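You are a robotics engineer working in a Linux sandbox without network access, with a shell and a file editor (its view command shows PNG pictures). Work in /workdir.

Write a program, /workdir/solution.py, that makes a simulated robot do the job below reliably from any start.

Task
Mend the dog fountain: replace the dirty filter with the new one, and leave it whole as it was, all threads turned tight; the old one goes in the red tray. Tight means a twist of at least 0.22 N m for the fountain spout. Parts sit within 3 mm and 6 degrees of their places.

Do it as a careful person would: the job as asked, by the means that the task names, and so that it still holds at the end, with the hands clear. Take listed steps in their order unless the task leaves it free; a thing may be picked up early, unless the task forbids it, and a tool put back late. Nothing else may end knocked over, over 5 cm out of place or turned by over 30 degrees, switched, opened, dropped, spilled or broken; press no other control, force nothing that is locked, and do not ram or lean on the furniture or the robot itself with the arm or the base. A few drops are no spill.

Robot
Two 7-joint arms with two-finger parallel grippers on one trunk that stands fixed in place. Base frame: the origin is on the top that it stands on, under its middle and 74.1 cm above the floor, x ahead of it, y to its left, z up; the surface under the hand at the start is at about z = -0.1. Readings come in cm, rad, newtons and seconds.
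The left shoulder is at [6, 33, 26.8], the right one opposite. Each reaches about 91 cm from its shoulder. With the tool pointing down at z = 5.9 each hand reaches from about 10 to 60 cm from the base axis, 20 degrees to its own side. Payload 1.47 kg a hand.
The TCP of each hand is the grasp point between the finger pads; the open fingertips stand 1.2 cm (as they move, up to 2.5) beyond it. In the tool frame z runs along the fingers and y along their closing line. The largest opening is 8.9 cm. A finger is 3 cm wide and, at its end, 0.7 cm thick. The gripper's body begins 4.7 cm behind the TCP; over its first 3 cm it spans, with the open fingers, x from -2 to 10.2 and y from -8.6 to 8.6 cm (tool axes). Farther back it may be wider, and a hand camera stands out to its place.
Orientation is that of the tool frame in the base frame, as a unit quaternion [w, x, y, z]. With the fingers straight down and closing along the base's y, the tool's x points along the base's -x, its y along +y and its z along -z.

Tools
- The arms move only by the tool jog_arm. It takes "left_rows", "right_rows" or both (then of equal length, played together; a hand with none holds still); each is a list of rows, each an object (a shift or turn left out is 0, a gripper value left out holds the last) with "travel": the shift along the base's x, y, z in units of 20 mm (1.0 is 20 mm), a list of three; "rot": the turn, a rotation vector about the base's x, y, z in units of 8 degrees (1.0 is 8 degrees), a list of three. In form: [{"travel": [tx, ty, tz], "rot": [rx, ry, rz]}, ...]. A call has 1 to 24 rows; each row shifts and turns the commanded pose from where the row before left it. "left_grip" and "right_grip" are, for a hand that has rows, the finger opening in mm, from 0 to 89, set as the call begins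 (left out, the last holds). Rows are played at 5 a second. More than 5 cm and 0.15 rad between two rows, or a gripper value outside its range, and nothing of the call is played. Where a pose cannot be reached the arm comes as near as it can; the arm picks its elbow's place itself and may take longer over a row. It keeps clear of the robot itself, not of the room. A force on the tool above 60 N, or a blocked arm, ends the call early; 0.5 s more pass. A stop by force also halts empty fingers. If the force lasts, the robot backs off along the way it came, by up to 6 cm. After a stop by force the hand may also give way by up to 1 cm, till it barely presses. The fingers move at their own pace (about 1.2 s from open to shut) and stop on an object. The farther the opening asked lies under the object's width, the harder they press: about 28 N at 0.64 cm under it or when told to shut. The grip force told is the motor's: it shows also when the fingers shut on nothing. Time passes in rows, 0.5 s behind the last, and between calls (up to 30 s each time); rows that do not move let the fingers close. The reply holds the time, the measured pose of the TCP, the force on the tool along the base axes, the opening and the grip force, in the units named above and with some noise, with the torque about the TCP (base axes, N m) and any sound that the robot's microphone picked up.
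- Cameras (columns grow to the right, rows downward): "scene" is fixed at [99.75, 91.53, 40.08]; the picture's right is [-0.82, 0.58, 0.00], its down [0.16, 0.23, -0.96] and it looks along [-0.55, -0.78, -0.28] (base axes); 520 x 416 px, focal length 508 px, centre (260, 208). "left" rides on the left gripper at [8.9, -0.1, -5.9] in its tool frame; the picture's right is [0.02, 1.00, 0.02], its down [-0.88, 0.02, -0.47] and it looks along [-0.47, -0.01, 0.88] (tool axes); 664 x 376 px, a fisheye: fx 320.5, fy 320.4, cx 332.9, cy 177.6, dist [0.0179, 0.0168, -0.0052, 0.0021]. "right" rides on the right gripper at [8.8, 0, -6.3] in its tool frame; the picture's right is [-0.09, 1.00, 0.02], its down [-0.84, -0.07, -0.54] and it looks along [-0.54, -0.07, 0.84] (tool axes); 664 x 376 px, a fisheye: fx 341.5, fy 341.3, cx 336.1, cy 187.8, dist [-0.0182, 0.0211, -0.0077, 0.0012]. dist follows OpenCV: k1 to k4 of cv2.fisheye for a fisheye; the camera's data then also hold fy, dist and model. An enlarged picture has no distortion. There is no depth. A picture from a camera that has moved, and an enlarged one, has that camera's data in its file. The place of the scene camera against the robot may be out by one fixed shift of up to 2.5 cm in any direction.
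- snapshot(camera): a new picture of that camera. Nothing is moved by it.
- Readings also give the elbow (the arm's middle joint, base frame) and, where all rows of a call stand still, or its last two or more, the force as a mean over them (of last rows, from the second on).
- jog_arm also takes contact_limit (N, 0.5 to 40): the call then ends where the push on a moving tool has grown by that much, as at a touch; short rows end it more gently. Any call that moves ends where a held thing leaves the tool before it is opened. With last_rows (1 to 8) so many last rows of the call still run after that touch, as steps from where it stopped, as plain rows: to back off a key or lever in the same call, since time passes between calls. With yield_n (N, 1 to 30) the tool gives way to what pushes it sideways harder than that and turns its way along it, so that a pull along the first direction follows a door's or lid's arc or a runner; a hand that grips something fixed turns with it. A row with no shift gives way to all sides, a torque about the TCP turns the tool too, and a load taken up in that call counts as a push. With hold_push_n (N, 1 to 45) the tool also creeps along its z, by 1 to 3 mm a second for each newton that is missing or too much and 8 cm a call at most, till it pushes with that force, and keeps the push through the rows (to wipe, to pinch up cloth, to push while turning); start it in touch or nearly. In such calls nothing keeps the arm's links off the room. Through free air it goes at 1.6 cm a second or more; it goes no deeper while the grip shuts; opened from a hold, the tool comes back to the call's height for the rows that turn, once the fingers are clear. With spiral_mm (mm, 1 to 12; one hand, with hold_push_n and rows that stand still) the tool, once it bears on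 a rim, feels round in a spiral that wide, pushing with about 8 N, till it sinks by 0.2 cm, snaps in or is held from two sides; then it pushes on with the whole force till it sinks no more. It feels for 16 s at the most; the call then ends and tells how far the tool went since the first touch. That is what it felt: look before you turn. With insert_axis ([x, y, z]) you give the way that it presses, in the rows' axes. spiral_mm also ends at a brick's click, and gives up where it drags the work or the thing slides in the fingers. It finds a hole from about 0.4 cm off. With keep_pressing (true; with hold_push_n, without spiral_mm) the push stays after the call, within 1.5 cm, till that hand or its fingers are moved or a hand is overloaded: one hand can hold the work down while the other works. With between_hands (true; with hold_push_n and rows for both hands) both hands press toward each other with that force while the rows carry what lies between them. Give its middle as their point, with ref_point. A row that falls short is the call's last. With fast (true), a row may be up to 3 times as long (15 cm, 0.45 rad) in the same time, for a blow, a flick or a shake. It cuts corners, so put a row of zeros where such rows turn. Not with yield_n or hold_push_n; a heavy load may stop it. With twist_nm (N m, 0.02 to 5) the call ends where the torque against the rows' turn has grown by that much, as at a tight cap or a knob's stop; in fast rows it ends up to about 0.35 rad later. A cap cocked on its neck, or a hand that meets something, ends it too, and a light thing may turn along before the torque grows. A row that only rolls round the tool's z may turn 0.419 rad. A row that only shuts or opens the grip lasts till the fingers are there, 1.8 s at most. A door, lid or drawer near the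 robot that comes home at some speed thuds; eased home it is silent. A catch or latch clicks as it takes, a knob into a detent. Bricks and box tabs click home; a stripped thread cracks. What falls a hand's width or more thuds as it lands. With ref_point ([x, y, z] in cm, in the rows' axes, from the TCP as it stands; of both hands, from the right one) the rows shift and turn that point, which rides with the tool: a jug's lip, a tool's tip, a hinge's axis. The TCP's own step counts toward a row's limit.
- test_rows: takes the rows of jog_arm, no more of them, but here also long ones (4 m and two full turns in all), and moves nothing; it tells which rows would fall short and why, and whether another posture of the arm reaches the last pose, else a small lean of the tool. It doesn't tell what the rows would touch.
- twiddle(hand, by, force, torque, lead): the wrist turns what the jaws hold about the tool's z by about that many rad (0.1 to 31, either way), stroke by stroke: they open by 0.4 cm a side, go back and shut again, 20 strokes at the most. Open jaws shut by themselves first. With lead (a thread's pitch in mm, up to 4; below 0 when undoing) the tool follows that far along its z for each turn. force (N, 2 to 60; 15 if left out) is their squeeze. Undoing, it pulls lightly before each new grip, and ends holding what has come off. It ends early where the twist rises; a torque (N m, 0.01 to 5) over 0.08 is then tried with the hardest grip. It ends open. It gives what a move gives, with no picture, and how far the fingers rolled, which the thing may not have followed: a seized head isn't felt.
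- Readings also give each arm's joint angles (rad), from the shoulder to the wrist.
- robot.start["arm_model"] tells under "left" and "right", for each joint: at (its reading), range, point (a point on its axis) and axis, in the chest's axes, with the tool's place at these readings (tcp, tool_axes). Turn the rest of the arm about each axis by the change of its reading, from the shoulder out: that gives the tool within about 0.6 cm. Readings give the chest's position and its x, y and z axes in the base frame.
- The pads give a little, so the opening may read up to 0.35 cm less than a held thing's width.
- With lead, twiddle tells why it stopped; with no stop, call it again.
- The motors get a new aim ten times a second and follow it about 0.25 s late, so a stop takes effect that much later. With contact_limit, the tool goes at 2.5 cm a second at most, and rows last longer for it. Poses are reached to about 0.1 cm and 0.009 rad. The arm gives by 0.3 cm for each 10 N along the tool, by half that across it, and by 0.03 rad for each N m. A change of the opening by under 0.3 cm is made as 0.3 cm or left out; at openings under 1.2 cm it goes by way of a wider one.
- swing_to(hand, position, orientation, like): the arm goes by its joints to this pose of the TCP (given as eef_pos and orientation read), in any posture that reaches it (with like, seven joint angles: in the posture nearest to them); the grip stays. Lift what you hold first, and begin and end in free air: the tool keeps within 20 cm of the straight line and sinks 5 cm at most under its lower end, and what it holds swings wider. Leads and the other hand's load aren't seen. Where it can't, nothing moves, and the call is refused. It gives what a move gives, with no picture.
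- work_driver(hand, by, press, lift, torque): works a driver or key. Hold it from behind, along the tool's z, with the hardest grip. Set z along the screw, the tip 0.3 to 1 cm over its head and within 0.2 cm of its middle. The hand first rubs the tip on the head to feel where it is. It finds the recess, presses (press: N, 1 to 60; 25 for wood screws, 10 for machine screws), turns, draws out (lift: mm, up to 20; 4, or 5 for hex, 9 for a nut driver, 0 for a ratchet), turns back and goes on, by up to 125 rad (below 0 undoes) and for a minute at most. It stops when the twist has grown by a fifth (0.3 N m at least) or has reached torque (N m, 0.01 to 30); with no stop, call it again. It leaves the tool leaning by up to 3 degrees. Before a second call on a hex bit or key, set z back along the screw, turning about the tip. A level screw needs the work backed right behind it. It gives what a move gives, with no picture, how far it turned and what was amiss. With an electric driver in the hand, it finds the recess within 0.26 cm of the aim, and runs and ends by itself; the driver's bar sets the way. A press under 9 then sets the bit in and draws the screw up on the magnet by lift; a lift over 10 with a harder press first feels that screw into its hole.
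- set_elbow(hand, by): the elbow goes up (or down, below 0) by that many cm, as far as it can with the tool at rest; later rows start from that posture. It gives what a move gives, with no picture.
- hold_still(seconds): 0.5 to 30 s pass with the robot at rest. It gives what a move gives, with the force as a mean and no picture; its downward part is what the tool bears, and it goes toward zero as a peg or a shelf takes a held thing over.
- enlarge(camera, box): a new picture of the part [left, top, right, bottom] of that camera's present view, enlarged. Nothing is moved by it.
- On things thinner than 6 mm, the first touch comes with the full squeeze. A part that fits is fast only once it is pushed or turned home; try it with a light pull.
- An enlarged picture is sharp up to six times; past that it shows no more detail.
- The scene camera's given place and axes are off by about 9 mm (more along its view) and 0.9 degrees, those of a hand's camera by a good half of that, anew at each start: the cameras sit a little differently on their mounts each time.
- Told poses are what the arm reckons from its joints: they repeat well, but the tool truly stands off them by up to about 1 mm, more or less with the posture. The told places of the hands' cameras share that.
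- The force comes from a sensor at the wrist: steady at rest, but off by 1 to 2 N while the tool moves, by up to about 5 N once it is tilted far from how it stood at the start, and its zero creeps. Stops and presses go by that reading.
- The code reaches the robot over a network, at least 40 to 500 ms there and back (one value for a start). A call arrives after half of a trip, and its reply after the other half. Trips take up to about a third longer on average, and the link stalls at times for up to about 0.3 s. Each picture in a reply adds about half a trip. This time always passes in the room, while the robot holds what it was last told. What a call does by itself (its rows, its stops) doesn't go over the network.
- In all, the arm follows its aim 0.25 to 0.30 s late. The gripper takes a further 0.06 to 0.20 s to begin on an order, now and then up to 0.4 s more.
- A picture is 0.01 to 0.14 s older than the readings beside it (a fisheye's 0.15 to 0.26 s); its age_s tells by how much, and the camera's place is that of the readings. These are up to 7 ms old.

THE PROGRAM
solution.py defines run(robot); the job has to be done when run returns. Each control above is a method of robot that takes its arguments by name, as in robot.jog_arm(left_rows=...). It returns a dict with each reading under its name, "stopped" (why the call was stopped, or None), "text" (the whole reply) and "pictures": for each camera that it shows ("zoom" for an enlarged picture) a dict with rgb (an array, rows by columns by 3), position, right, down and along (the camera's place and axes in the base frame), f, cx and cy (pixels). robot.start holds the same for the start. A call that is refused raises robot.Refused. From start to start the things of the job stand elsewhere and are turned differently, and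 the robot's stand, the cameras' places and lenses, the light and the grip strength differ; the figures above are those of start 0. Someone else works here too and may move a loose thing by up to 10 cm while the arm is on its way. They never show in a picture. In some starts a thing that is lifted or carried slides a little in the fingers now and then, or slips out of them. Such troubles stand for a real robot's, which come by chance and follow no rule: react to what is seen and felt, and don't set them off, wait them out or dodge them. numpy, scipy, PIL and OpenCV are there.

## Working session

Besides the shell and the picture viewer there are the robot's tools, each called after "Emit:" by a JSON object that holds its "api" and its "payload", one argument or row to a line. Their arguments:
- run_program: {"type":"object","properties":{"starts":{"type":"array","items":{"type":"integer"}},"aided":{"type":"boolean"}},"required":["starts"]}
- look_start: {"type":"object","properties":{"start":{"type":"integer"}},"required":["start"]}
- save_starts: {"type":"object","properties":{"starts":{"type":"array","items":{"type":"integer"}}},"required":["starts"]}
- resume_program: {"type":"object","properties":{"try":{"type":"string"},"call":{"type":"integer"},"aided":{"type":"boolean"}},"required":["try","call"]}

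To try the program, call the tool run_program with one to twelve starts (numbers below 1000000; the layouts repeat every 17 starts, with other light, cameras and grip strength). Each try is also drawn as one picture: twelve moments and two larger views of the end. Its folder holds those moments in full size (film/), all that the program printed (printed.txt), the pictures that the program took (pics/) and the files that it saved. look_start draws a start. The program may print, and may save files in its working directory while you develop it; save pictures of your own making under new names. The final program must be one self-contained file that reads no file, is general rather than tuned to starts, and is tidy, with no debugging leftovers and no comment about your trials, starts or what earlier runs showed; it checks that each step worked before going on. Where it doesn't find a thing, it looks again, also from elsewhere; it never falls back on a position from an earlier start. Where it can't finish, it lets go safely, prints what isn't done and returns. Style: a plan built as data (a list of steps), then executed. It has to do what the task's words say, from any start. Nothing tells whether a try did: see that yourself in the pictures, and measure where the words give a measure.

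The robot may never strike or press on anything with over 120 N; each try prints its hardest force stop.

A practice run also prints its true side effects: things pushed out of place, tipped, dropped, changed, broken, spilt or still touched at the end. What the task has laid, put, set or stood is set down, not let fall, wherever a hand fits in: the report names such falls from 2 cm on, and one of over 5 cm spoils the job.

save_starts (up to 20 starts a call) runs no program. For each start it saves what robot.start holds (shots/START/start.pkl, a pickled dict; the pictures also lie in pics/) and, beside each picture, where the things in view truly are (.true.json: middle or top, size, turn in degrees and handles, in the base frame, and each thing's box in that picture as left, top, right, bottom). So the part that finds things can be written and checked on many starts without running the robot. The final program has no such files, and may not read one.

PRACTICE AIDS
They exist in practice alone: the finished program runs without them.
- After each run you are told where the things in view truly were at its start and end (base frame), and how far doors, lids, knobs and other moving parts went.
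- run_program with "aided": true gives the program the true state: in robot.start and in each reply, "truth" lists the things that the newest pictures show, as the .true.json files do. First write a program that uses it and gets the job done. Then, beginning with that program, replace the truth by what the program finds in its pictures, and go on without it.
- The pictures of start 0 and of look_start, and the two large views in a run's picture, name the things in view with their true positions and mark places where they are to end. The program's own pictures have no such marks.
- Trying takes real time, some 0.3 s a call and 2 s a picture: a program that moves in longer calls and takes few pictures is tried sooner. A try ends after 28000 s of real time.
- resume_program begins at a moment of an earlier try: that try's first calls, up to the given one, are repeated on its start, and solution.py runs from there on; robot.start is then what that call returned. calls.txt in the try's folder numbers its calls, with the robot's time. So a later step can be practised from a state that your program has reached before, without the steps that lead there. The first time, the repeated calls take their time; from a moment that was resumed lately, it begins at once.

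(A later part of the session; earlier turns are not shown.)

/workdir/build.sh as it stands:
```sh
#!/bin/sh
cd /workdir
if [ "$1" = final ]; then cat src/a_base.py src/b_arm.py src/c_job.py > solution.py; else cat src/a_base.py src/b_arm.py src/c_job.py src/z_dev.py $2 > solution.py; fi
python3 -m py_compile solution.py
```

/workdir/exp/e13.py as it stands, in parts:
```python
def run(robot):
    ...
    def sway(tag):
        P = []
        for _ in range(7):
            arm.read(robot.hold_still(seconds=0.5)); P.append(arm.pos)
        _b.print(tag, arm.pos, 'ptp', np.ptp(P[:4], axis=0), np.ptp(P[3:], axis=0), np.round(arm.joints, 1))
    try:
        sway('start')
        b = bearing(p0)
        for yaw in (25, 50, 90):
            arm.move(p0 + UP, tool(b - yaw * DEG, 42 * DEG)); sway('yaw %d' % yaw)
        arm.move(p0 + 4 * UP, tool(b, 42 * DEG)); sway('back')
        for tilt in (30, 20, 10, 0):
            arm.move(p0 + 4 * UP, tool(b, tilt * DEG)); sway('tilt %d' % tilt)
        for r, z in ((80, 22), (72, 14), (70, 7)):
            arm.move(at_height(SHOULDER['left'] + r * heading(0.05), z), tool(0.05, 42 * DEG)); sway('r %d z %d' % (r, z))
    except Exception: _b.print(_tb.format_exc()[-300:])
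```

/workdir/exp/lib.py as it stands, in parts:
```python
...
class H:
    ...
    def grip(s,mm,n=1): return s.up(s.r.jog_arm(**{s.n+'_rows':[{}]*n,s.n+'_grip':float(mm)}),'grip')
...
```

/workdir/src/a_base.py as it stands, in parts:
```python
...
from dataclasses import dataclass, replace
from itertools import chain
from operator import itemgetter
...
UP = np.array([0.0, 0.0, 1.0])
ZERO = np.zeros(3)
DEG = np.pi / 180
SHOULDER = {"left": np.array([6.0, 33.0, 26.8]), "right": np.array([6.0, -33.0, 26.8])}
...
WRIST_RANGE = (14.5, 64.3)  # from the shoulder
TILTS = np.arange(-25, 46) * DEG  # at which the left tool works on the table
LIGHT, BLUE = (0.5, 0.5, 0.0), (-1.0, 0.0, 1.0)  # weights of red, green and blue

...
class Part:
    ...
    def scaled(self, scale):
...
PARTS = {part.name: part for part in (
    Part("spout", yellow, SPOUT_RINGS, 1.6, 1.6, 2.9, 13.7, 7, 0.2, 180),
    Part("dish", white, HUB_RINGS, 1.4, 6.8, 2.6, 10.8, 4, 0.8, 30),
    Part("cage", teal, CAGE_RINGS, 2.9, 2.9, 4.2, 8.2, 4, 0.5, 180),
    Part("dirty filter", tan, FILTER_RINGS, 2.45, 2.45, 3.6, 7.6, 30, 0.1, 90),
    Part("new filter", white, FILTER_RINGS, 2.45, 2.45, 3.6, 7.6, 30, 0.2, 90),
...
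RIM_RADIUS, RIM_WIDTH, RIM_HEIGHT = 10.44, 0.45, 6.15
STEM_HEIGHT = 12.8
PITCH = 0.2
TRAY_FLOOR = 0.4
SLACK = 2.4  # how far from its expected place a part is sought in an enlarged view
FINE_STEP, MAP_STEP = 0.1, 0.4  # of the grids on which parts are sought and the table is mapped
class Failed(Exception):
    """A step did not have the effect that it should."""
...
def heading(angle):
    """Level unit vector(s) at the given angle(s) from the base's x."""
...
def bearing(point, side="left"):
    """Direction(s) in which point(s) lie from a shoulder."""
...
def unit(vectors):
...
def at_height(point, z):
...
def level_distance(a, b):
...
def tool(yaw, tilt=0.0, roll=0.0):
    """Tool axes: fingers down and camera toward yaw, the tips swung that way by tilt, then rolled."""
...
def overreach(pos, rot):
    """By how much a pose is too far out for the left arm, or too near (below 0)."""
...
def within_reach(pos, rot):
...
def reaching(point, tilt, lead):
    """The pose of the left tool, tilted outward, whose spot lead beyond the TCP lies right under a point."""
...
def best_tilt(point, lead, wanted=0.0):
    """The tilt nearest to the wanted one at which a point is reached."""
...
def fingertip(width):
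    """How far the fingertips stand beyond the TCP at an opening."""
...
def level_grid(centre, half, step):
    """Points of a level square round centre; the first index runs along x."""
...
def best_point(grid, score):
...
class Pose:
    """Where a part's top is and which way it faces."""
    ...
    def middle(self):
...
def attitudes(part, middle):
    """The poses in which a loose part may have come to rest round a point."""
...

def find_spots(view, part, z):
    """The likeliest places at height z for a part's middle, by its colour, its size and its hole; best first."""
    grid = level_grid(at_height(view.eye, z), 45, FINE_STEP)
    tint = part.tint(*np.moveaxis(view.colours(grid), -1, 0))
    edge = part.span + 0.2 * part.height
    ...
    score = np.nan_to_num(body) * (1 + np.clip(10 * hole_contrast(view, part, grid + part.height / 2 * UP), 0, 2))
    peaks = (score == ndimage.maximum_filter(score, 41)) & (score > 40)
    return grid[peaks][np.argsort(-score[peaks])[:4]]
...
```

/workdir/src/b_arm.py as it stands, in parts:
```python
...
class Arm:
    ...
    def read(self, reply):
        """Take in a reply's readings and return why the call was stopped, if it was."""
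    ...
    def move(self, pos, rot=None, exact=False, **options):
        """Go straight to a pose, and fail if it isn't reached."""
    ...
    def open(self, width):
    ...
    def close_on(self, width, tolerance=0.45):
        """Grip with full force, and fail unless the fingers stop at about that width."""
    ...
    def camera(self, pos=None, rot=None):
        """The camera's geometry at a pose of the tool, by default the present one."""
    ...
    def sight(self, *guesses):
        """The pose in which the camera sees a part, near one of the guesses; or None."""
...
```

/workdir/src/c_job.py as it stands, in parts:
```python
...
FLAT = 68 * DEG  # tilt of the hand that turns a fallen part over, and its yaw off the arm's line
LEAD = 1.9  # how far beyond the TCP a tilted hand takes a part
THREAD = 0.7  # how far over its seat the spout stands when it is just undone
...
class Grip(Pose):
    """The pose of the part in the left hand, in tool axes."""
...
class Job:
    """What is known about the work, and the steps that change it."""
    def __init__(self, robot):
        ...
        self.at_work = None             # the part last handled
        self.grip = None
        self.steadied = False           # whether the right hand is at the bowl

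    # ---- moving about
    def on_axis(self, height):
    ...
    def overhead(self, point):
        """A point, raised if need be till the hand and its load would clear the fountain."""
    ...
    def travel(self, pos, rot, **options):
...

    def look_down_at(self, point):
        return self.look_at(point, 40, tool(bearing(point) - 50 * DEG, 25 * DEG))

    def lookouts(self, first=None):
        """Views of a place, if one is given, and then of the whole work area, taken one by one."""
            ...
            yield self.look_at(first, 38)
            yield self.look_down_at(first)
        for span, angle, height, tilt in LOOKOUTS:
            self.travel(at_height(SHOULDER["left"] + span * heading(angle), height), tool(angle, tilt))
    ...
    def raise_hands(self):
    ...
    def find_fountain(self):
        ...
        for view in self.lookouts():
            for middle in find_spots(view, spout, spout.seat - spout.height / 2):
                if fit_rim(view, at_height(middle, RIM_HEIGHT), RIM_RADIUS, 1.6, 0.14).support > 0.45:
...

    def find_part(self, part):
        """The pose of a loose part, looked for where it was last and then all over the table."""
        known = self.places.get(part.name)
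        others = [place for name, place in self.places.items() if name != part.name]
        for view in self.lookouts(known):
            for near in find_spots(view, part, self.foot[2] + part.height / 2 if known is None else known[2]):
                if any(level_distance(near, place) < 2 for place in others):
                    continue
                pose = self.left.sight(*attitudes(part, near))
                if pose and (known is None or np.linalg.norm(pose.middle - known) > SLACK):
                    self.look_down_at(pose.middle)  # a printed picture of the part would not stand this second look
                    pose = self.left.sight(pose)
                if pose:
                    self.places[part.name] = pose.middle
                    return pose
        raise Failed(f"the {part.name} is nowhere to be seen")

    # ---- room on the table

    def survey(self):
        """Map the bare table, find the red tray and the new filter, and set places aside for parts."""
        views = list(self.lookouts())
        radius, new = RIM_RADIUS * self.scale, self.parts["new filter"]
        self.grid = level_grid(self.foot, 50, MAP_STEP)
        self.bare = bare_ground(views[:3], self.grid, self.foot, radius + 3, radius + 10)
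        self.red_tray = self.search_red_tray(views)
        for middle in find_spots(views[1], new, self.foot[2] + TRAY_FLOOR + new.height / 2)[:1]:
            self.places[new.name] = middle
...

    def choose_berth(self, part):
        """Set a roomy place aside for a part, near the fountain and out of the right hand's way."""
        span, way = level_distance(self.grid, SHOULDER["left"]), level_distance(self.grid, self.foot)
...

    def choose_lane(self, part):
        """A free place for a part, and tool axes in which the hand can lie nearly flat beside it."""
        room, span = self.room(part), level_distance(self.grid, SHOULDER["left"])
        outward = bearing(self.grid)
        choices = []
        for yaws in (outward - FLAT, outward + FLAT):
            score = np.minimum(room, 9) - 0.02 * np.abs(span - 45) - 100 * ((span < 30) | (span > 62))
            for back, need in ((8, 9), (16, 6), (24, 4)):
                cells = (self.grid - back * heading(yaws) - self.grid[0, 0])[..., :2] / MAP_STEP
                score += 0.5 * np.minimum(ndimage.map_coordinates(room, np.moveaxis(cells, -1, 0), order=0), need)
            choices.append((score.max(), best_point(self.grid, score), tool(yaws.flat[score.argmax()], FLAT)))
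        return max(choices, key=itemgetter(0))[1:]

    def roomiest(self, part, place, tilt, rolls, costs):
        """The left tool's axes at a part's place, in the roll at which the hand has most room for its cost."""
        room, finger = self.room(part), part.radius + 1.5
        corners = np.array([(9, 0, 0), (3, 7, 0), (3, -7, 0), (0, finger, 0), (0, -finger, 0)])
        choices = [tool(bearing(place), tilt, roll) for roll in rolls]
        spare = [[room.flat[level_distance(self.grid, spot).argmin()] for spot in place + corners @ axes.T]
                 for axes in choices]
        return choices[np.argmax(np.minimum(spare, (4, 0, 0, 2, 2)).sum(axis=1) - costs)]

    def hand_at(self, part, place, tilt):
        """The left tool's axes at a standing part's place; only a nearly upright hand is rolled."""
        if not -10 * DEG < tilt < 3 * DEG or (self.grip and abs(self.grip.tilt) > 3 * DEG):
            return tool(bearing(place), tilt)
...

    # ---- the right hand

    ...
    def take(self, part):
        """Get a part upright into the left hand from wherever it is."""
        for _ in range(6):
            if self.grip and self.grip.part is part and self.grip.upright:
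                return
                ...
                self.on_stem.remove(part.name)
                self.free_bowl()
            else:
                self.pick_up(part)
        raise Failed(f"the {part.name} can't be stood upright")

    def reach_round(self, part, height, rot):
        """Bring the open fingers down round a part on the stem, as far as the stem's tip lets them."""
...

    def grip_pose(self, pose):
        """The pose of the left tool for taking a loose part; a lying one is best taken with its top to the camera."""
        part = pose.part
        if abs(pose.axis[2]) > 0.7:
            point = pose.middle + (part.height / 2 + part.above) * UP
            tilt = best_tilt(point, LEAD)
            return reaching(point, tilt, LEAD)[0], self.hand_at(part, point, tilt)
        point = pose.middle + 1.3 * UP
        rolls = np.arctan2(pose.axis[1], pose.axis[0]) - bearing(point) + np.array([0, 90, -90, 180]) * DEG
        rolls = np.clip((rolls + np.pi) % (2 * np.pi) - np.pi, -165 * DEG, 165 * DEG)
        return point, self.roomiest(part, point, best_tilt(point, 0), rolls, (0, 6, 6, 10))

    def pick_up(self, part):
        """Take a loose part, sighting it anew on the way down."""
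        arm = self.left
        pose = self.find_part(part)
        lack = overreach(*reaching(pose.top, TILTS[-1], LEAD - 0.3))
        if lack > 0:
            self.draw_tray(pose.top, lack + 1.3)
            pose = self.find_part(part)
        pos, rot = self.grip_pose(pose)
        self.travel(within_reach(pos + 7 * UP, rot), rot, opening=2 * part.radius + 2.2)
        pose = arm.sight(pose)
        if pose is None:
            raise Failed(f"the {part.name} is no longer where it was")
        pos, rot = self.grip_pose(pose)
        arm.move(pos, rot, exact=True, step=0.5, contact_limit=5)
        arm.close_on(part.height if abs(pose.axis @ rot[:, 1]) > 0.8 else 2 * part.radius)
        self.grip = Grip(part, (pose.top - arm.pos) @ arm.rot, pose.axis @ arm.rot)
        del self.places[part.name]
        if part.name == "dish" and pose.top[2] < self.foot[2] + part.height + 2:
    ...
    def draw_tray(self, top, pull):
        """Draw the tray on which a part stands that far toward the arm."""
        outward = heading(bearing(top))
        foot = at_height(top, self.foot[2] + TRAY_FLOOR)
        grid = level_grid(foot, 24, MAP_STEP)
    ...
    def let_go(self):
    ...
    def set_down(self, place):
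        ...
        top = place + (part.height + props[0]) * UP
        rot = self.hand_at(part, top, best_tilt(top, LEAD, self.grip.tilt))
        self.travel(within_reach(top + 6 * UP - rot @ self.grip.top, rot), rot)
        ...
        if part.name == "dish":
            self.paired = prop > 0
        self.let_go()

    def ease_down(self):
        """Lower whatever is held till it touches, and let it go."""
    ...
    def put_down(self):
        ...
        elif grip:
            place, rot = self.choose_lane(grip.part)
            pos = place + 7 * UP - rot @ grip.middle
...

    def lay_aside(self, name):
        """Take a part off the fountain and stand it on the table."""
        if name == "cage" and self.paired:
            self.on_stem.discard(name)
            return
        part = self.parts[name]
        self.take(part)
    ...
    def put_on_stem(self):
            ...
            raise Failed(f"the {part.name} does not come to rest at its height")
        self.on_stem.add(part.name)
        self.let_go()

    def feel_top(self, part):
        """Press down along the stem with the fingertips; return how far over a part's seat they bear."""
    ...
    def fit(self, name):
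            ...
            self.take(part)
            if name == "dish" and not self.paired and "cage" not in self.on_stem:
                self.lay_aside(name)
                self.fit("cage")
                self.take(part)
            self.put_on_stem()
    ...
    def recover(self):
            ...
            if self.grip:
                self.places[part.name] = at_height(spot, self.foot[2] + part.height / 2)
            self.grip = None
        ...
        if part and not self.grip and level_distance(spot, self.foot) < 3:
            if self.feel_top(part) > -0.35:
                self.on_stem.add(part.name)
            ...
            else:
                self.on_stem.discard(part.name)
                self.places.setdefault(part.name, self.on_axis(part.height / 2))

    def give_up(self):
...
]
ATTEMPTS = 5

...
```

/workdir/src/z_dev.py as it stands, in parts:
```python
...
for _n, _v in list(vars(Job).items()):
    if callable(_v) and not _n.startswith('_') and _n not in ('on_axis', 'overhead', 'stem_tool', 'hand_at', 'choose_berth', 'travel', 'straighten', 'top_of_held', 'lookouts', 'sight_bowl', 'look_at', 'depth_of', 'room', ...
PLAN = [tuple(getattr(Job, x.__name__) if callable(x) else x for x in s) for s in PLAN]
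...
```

```bash
cd /workdir && tools/lg.sh 029_start9 202 208 q | cut -c1-130; tools/lg.sh 029_start9 230 234 q| cut -c1-130; python3 - <<'E'
exec(open('/workdir/tools/dv.py').read())
R=Run('029_start9')
for n in (117,206,207,232,233,234,245,246): r=R.R[n-1][2]; print(n,r['left_grasp_force'],r['stopped'],r.get('sound'))
mont([R.file(n) for n in (203,229,250)],'/tmp/a.png',3,330)
E
grep -c "slipped" runs/*_start9/log.txt
```

```text
202 462.1 jog l {g52.18} [29.53 20.93 10.62] F [-0.3 -0.5 -0.7] w 5.22 q [ 0.7 -0.5 -0.2  2.9 -0.2  0.8 -0.7] 
203 enlarge {'camera': 'left'}
>> fit dish 1 guess [29.61 20.9   1.39] sup 0.92 [29.57 20.95  1.43] [-0.    0.01  1.  ]
      == roomiest dish
204 466.5 jog l {c5} [29.56 20.94 3.65] F [-0.5 -0.3 -0.4] w 5.22 q [ 0.7 -0.3 -0.2  3.  -0.1  0.4 -0.7] 
205 468.0 jog l  [29.55 20.94 3.63] F [-0.5 -0.4 -0.5] w 5.22 q [ 0.7 -0.3 -0.2  3.  -0.1  0.4 -0.7] 
206 469.8 jog l {g0.0} [29.54 20.94 3.63] F [-0.4 -0.4 -0.3] w 2.96 q [ 0.7 -0.3 -0.2  3.  -0.1  0.4 -0.7] 
207 471.3 jog l  [29.52 20.99 7.67] F [-0.5 -0.5 -0.6] w 0.0 q [ 0.7 -0.4 -0.2  2.9 -0.2  0.6 -0.7] STOP row 4 the held thing left
      T drinking dish [29.9 20.5 1.4] 0 93.0 [0.0 2.8]
>> Trying to take the dish off: the part slipped out of the fingers
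== recover
208 473.0 jog l {g40.0} [29.52 20.99 7.66] F [-0.4 -0.6 -0.7] w 4.0 q [ 0.7 -0.4 -0.2  2.9 -0.2  0.6 -0.7] 
230 525.2 jog l {c5} [29.71 20.61 3.58] F [-0.4 -0.2 -0.6] w 5.22 q [ 0.6 -0.2 -0.2  3.  -0.1  0.4 -0.7] 
231 526.6 jog l  [29.58 20.59 3.56] F [-0.5 -0.4 -0.5] w 5.22 q [ 0.6 -0.2 -0.2  3.  -0.1  0.4 -0.7] 
232 528.5 jog l {g0.0} [29.6 20.58 3.57] F [-0.6 -0.3 0.2] w 2.92 q [ 0.6 -0.2 -0.2  3.  -0.1  0.4 -0.7] 
233 530.1 jog l  [29.61 20.62 7.56] F [-0.5 -0.4 -1.5] w 2.92 q [ 0.6 -0.4 -0.2  2.9 -0.1  0.6 -0.7] 
      T drinking dish [29.6 20.6 5.1] 0 92.0 [3.7 6.6]
  == set_down
    == roomiest dish
234 532.1 jog l  [29.57 20.62 21.39] F [-0.2 -0.2 -0.7] w 0.0 q [ 0.6 -0.7 -0.1  2.7 -0.1  1.2 -0.7] STOP row 5 the held thing lef
      T drinking dish [29.7 20.7 1.4] 0 92.0 [0.0 2.8]
>> Trying to take the dish off: the part slipped out of the fingers
== recover
117 1.6 stopped in row 11 (left hand): the held thing left the tool; the commanded pose is now the measured one None
206 27.6 None None
207 6.9 stopped in row 4 (left hand): the held thing left the tool; the commanded pose is now the measured one None
232 27.9 None None
233 27.8 None None
234 18.3 stopped in row 5 (left hand): the held thing left the tool; the commanded pose is now the measured one None
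245 27.7 None None
246 27.6 None None
runs/028_start9/log.txt:0
runs/029_start9/log.txt:6
```

View /tmp/a.png

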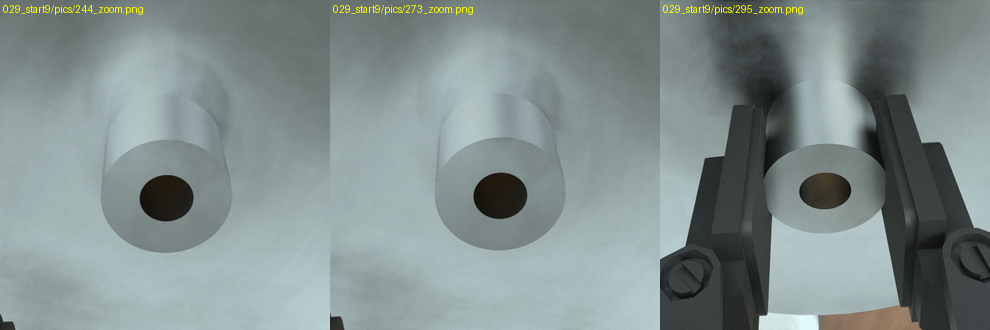

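```bash
cd /workdir && cat > /tmp/e.py <<'E'
exec(open('/workdir/tools/ed.py').read())
between(A,'def find_spots(','    tint = part.tint','''def find_spots(view, part, near, spread=np.inf):
    """Places level with a point that have a part's colour, size and hole, best first; beyond spread they count less."""
    grid = level_grid(near, 45, FINE_STEP)
''')
sub(A,'''    peaks = (score ==''','''    score /= 1 + (level_distance(grid, near) / spread) ** 2
    peaks = (score ==''')
sub(A,'(score > 40)','(score > 30)')
sub(A,'import chain','import chain, product')
sub(A,'10.8, 4, 0.8, 30)','10.8, 4, 0.55, 30)')
sub(A,'STEM_HEIGHT = 12.8\n','PUMP_RADIUS, PUMP_HEIGHT = 3.6, 4.0\nSTEM_HEIGHT = 12.8\n')
sub(A,'TILTS = np.arange(-25, 46) * DEG  # at which the left tool works on the table\n','TILTS, ROLLS = np.arange(-25, 46) * DEG, np.arange(-165, 166, 5) * DEG  # at which the left tool works on the table\n')
sub(C,'find_spots(view, spout, spout.seat - spout.height / 2)','find_spots(view, spout, at_height(view.eye, spout.seat - spout.height / 2))')
sub(C,'find_spots(views[1], new, self.foot[2] + TRAY_FLOOR + new.height / 2)','find_spots(views[1], new, at_height(views[1].eye, self.foot[2] + new.height / 2))')
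sub(C,'''            yield self.look_down_at(first)
''','''            yield self.look_at(first, 40, tool(bearing(first) - 50 * DEG, 35 * DEG))
''')
between(C,'    def look_down_at','    def lookouts','')
between(C,'    def find_part(self, part):','    # ---- room on the table','''    def find_part(self, part):
        """The pose of a loose part, looked for where it was last and then all over the table."""
        known = self.places.get(part.name, self.on_axis(RIM_HEIGHT))
        others = [place for name, place in self.places.items() if name != part.name]
        for view in self.lookouts(known):
            for near in find_spots(view, part, known, spread=25):
                pose = self.left.sight(*attitudes(part, near))
                if pose is None or not 0 < pose.middle[2] - self.foot[2] < 16:
                    continue
                if any(np.linalg.norm(pose.middle - place) < 2 for place in others):
                    continue
                if np.linalg.norm(pose.middle - known) < SLACK or self.is_solid(pose):
                    self.places[part.name] = pose.middle
                    return pose
        raise Failed(f"the {part.name} is nowhere to be seen")

    def is_solid(self, pose):
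        """Whether a part keeps its place when seen from farther left, as a printed picture of it would not."""
        arm = self.left
        way = unit(pose.middle - arm.camera().eye)
        arm.move(within_reach(arm.pos + 10 * heading(bearing(arm.pos) + 90 * DEG), arm.rot))
        again = arm.sight(pose)
        return again is not None and np.linalg.norm(np.cross(again.middle - pose.middle, way)) < 0.7

''')
between(C,'    def choose_berth(self, part):','        """Set a roomy','''    def on_map(self, layer, points):
        """What a layer of the table's map holds under the points."""
        cells = np.moveaxis(points - self.grid[0, 0], -1, 0)[:2] / MAP_STEP
        return ndimage.map_coordinates(layer, cells, order=0)

    def clearance(self, part, points):
        """How far points are from the fountain and from all loose parts but that one."""
        rim = RIM_RADIUS * self.scale
        posts = [(self.on_axis(STEM_HEIGHT * self.scale), 2.0),
                 (self.on_axis(PUMP_HEIGHT * self.scale), PUMP_RADIUS * self.scale)]
        for other in self.parts.values():
            if other.name in self.on_stem:
                posts.append((self.on_axis(other.seat), other.span))
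            elif other.name in self.places and other is not part:
                posts.append((self.places[other.name] + other.height / 2 * UP, other.span))
        gaps = [np.maximum(level_distance(points, top) - radius, points[..., 2] - top[2]) for top, radius in posts]
        wall = np.maximum(np.abs(level_distance(points, self.foot) - rim + 0.5) - 0.5,
                          points[..., 2] - self.foot[2] - RIM_HEIGHT * self.scale)
        return np.min([wall, *gaps], axis=0)

    def choose_berth(self, part):
''')
between(C,'    def choose_lane(self, part):','    # ---- the right hand','''    def choose_lane(self, part):
        """A free place for a part, with room to its left for the hand to lie nearly flat."""
        span, back = level_distance(self.grid, SHOULDER["left"]), -heading(bearing(self.grid) - FLAT)
        lane = np.min([self.clearance(part, self.grid + far * back - 10 * UP) for far in (8, 16, 24)], axis=0)
        score = np.minimum(self.room(part), 7) + np.minimum(lane, 9) - 0.05 * level_distance(self.grid, self.foot)
        return best_point(self.grid, score - 100 * ((span < 30) | (span > 68)))

    def hand_at(self, part, point, tilt, costs=np.abs(ROLLS)):
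        """The pose of the left tool at a part; a nearly upright hand is rolled and shifted to where it has most room."""
        if not -10 * DEG < tilt < 3 * DEG or (self.grip and abs(self.grip.tilt) > 3 * DEG):
            return reaching(point, tilt, LEAD)
        room, half = self.room(part), part.radius + GAP
        corners = np.array([(9, 0, 0), (3, 7, 0), (3, -7, 0), (0, half + 0.7, 0), (0, -half - 0.7, 0)])
        hand = np.array([*product((-1.5, 0, 1.5), (-half - 0.7, -half, half, half + 0.7), [fingertip(2 * half)]),
                         *product(range(-2, 11, 2), range(-8, 9, 2), [-4.7])])
        choices = []
        for (roll, cost), shift in product(zip(ROLLS, costs), (0, 0.5, -0.5, 1, -1)):
            rot = tool(bearing(point), tilt, roll)
            pos = point + shift * rot[:, 0]
            spare = np.minimum(self.on_map(room, point + corners @ rot.T), (4, 0, 0, 2, 2)).sum()
            spare += 30 * min(self.clearance(part, pos + hand @ rot.T).min(), 0.4)
            choices.append((spare - cost - 3 * abs(shift) - 15 * (rot[:, 1] @ self.balked) ** 2, pos, rot))
        return max(choices, key=itemgetter(0))[1:]

''')
sub(C,'LEAD = 1.9 ','GAP = 0.8  # between an open finger and the part\nLEAD = 1.9 ')
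sub(C,'''        self.grip = None
        self.steadied''','''        self.grip = None
        self.balked = ZERO              # the fingers' closing line, if they last failed to get round a loose part
        self.steadied''')
between(C,'        for _ in range(6):\n            if self.grip and','    def reach_round','''        for _ in range(7):
            if self.grip and self.grip.part is part and self.grip.upright:
                return
            self.put_down()
            self.at_work = part
            if part.name in self.on_stem:
                self.grip = Grip(part, self.unscrew(part) if part.name == "spout" else self.lift_off(part), -UP)
                self.on_stem.remove(part.name)
                self.free_bowl()
                continue
            pose = self.find_part(part)
            lack = overreach(*reaching(pose.top, TILTS[-1], LEAD - 0.3))
            in_bowl = level_distance(pose.middle, self.foot) < RIM_RADIUS * self.scale
            if in_bowl and "dish" in self.on_stem and pose.middle[2] < self.foot[2] + self.parts["cage"].seat:
                self.lay_aside("dish")
            elif lack > 0 and part.name == "new filter":
                self.draw_tray(pose.top, lack + 1.3)
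            else:
                self.pick_up(pose)
        raise Failed(f"the {part.name} can't be taken upright")

''')
between(C,'    def grip_pose(self, pose):','        arm.close_on(part.height if','''    def grip_pose(self, pose):
        """The pose of the left tool for taking a loose part; a lying one is best taken with its top to the camera."""
        part = pose.part
        if abs(pose.axis[2]) > 0.7:
            point = pose.middle + (part.height / 2 + part.above) * UP
            return self.hand_at(part, point, best_tilt(point, LEAD))
        point = pose.middle + 1.3 * UP
        skew = np.arccos(heading(bearing(point) + ROLLS) @ unit(at_height(pose.axis, 0)))
        return self.hand_at(part, point, best_tilt(point, LEAD), 5 * skew + 30 * np.sin(2 * skew) ** 2)

    def pick_up(self, pose):
        """Take a loose part, sighting it anew on the way down."""
        arm, part = self.left, pose.part
        pos, rot = self.grip_pose(pose)
        self.travel(within_reach(pos + 7 * UP, rot), rot, opening=2 * (part.radius + GAP))
        seen = arm.sight(pose)
        if seen is None or level_distance(seen.middle, pose.middle) > 1:
            raise Failed(f"the {part.name} is no longer where it was")
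        pose, self.balked = seen, rot[:, 1]
        arm.move(within_reach(pos + pose.middle - self.places[part.name], rot), rot, exact=True, step=0.5, contact_limit=5)
        self.balked = ZERO
''')
sub(C,'rot = self.hand_at(part, top, best_tilt(top, LEAD, self.grip.tilt))','_, rot = self.hand_at(part, top, best_tilt(top, LEAD, self.grip.tilt))')
sub(C,'''            self.paired = prop > 0
''','''            self.paired = prop > 0
            if self.paired:
                self.on_stem.discard("cage")
''')
sub(C,'''            self.on_stem.discard(name)
            return
''','''            return
''')
between(C,'            place, rot = self.choose_lane','    def lay_aside','''            place = self.choose_lane(grip.part)
            steep, flat = tool(bearing(place)), tool(bearing(place) - FLAT, FLAT)
            pos = place + 7 * UP - flat @ grip.middle
            self.travel(within_reach(self.overhead(pos), steep), steep)
            self.left.move(self.overhead(pos), flat)
            self.left.move(pos, step=0.5, contact_limit=5)
            self.ease_down()

''')
sub(C,'''        self.on_stem.add(part.name)
        self.let_go()''','''        self.on_stem.add(part.name)
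        if part.name == "dish":
            self.on_stem.add("cage")
        self.let_go()''')
sub(C,'''            if name == "dish" and not self.paired and "cage" not in self.on_stem:
                self.lay_aside(name)
                self.fit("cage")
''','''            below = {"dish": None if self.paired else "cage", "spout": "dish"}.get(name)
            if below and below not in self.on_stem:
                self.lay_aside(name)
                self.fit(below)
''')
sub(C,'at_height(spot, self.foot[2] + part.height / 2)','at_height(spot, self.foot[2] + RIM_HEIGHT)')
sub(C,'''                self.on_stem.discard(part.name)
                self.places.setdefault(part.name, self.on_axis(part.height / 2))
''','''                self.on_stem.discard(part.name)
''')
sub(C,'''        self.free_bowl()
        if part and not self.grip''','''        self.free_bowl()
        self.raise_hands()
        if part and not self.grip''')
sub(C,'ATTEMPTS = 5','ATTEMPTS = 8')
sub(C,'''        outward = heading(bearing(top))
        foot =''','''        if self.on_map(self.bare, top[None]).any():
            raise Failed("the part is out of reach")
        outward = heading(bearing(top))
        foot =''')
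sub(Z,"'clearance')","'clearance', 'on_map')")
E
python3 /tmp/e.py; grep -n "def pick_up" -A22 src/c_job.py
```

```text
437:    def pick_up(self, pose):
438-        """Take a loose part, sighting it anew on the way down."""
439-        arm, part = self.left, pose.part
440-        pos, rot = self.grip_pose(pose)
441-        self.travel(within_reach(pos + 7 * UP, rot), rot, opening=2 * (part.radius + GAP))
442-        seen = arm.sight(pose)
443-        if seen is None or level_distance(seen.middle, pose.middle) > 1:
444-            raise Failed(f"the {part.name} is no longer where it was")
445-        pose, self.balked = seen, rot[:, 1]
446-        arm.move(within_reach(pos + pose.middle - self.places[part.name], rot), rot, exact=True, step=0.5, contact_limit=5)
447-        self.balked = ZERO
448-        arm.close_on(part.height if abs(pose.axis @ rot[:, 1]) > 0.8 else 2 * part.radius)
449-        self.grip = Grip(part, (pose.top - arm.pos) @ arm.rot, pose.axis @ arm.rot)
450-        del self.places[part.name]
451-        if part.name == "dish" and pose.top[2] < self.foot[2] + part.height + 2:
452-            self.paired = False
453-        arm.move(within_reach(arm.pos + 4 * UP, rot))
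454-
455-    # ---- a tray that stands too far off
456-
457-    def rake(self, start, end):
458-        """Sweep the rear corner of the shut fingertips along the ground, to slide a tray by its rim."""
459-        arm = self.left
```

```bash
cd /workdir && cat > /tmp/e.py <<'E'
exec(open('/workdir/tools/ed.py').read())
between(C,'        seen = arm.sight(pose)\n','        self.balked = ZERO\n        arm.close_on','''        pose = arm.sight(pose)
        if pose is None:
            raise Failed(f"the {part.name} is no longer where it was")
        pos, rot = self.grip_pose(pose)
        arm.move(within_reach(pos + 5 * UP, rot), rot)
        self.balked = rot[:, 1]
        arm.move(pos, rot, exact=True, step=0.5, contact_limit=5)
''')
sub(C,'if self.feel_top(part) > -0.35:','if -0.35 < self.feel_top(part) < (7 if "filter" in part.name else 1.5):')
E
python3 /tmp/e.py; ./build.sh dev exp/e15.py; cat > /tmp/t5.py <<'E'
exec(open('/workdir/tools/dv.py').read())
import time
class Fake: pass
for s,(name,mid,ax) in {3:('spout',[34.7,26.9,1.0],UP),7:('dirty filter',[45.3,15.6,2.0],UP),5:('spout',[56.84,24.7,10.66],np.array([-.8,-.6,0])),1:('spout',[37.0,20.1,1.8],UP),9:('dish',[29.6,21,1.4],UP),10:('dirty filter',[25.1,23.5,2],heading(1.0)),0:('cage',[52,28.3,3.8],heading(1.57)),2:('cage',[45.6,18.5,3.8],heading(1.57)),8:('spout',[52,20,2.3],heading(0.)),6:('spout',[52,40,2.3],heading(2.)),4:('spout',[52,40,2.3],heading(2.)),11:('spout',[62,40,2.3],heading(2.))}.items():
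    st=[pickle.loads(b) for n,f,a,b in pickle.load(open(f'/workdir/runs/029_start{s}/states.pkl','rb')) if f=='lay_aside'][0]
    j=Job.__new__(Job); vars(j).update(st); j.grid=level_grid(st['gc'],50,.4); j.parts={n:q.scaled(j.scale) for n,q in PARTS.items()}; j.grip=None; j.balked=ZERO
    if s not in (3,5): j.on_stem={'dirty filter'}-{name}
    p=j.parts[name]; mid=np.array(mid); t=time.time(); pos,rot=j.grip_pose(Pose(p,mid+ax*p.height/2,ax)); L=j.choose_lane(p)
    print(s,name,'foot',j.foot,'rel',(mid-j.foot)[:2],'ax',ax[:2],'cam',rot[:2,0],'shift %.1f'%((pos-mid)@rot[:,0]),'lane',L[:2],j.on_map(j.room(p),L[None]),'%.1fs'%(time.time()-t))
E
python3 /tmp/t5.py
```

```text
3 spout foot [45.89 24.89 -0.31] rel [-11.19   2.01] ax [0. 0.] cam [-1.   -0.05] shift 1.0 lane [64.69 27.29] [6.81] 0.1s
7 dirty filter foot [51.14 14.87 -0.31] rel [-5.84  0.73] ax [0. 0.] cam [-1.   -0.02] shift -0.5 lane [29.54 10.47] [6.99] 0.1s
5 spout foot [53.75 23.57  0.04] rel [3.09 1.13] ax [-0.8 -0.6] cam [-0.81 -0.58] shift 0.0 lane [68.55 33.57] [7.07] 0.1s
1 spout foot [43.94 20.57 -0.41] rel [-6.94 -0.47] ax [0. 0.] cam [-0.98 -0.21] shift 0.0 lane [57.54 32.17] [5.46] 0.1s
9 dish foot [49.28 14.79  0.03] rel [-19.68   6.21] ax [0. 0.] cam [ 0.47 -0.88] shift 0.0 lane [35.68 28.39] [6.51] 0.1s
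10 dirty filter foot [50.33 13.39 -0.3 ] rel [-25.23  10.11] ax [0.54 0.84] cam [0.52 0.85] shift -0.0 lane [56.33 28.99] [6.85] 0.1s
0 cage foot [57.96 28.4  -0.1 ] rel [-5.96 -0.1 ] ax [0. 1.] cam [-0.99 -0.16] shift -1.0 lane [73.56 39.2 ] [7.09] 0.1s
2 cage foot [45.6  24.55 -0.16] rel [-0.   -6.05] ax [0. 1.] cam [-0. -1.] shift -0.5 lane [59.2  35.75] [6.04] 0.1s
8 spout foot [47.42 16.27 -0.56] rel [4.58 3.73] ax [1. 0.] cam [0.99 0.16] shift 0.0 lane [65.82 14.67] [7.01] 0.1s
6 spout foot [49.98 18.2  -0.02] rel [ 2.02 21.8 ] ax [-0.42  0.91] cam [-0.4   0.92] shift 0.0 lane [66.78 25.  ] [7.] 0.1s
4 spout foot [49.59 21.1  -0.94] rel [ 2.41 18.9 ] ax [-0.42  0.91] cam [-0.4   0.92] shift 0.0 lane [70.39 15.1 ] [7.02] 0.1s
11 spout foot [48.85 27.91 -0.18] rel [13.15 12.09] ax [-0.42  0.91] cam [-0.46  0.89] shift 0.0 lane [63.25 37.11] [7.01] 0.1s
```

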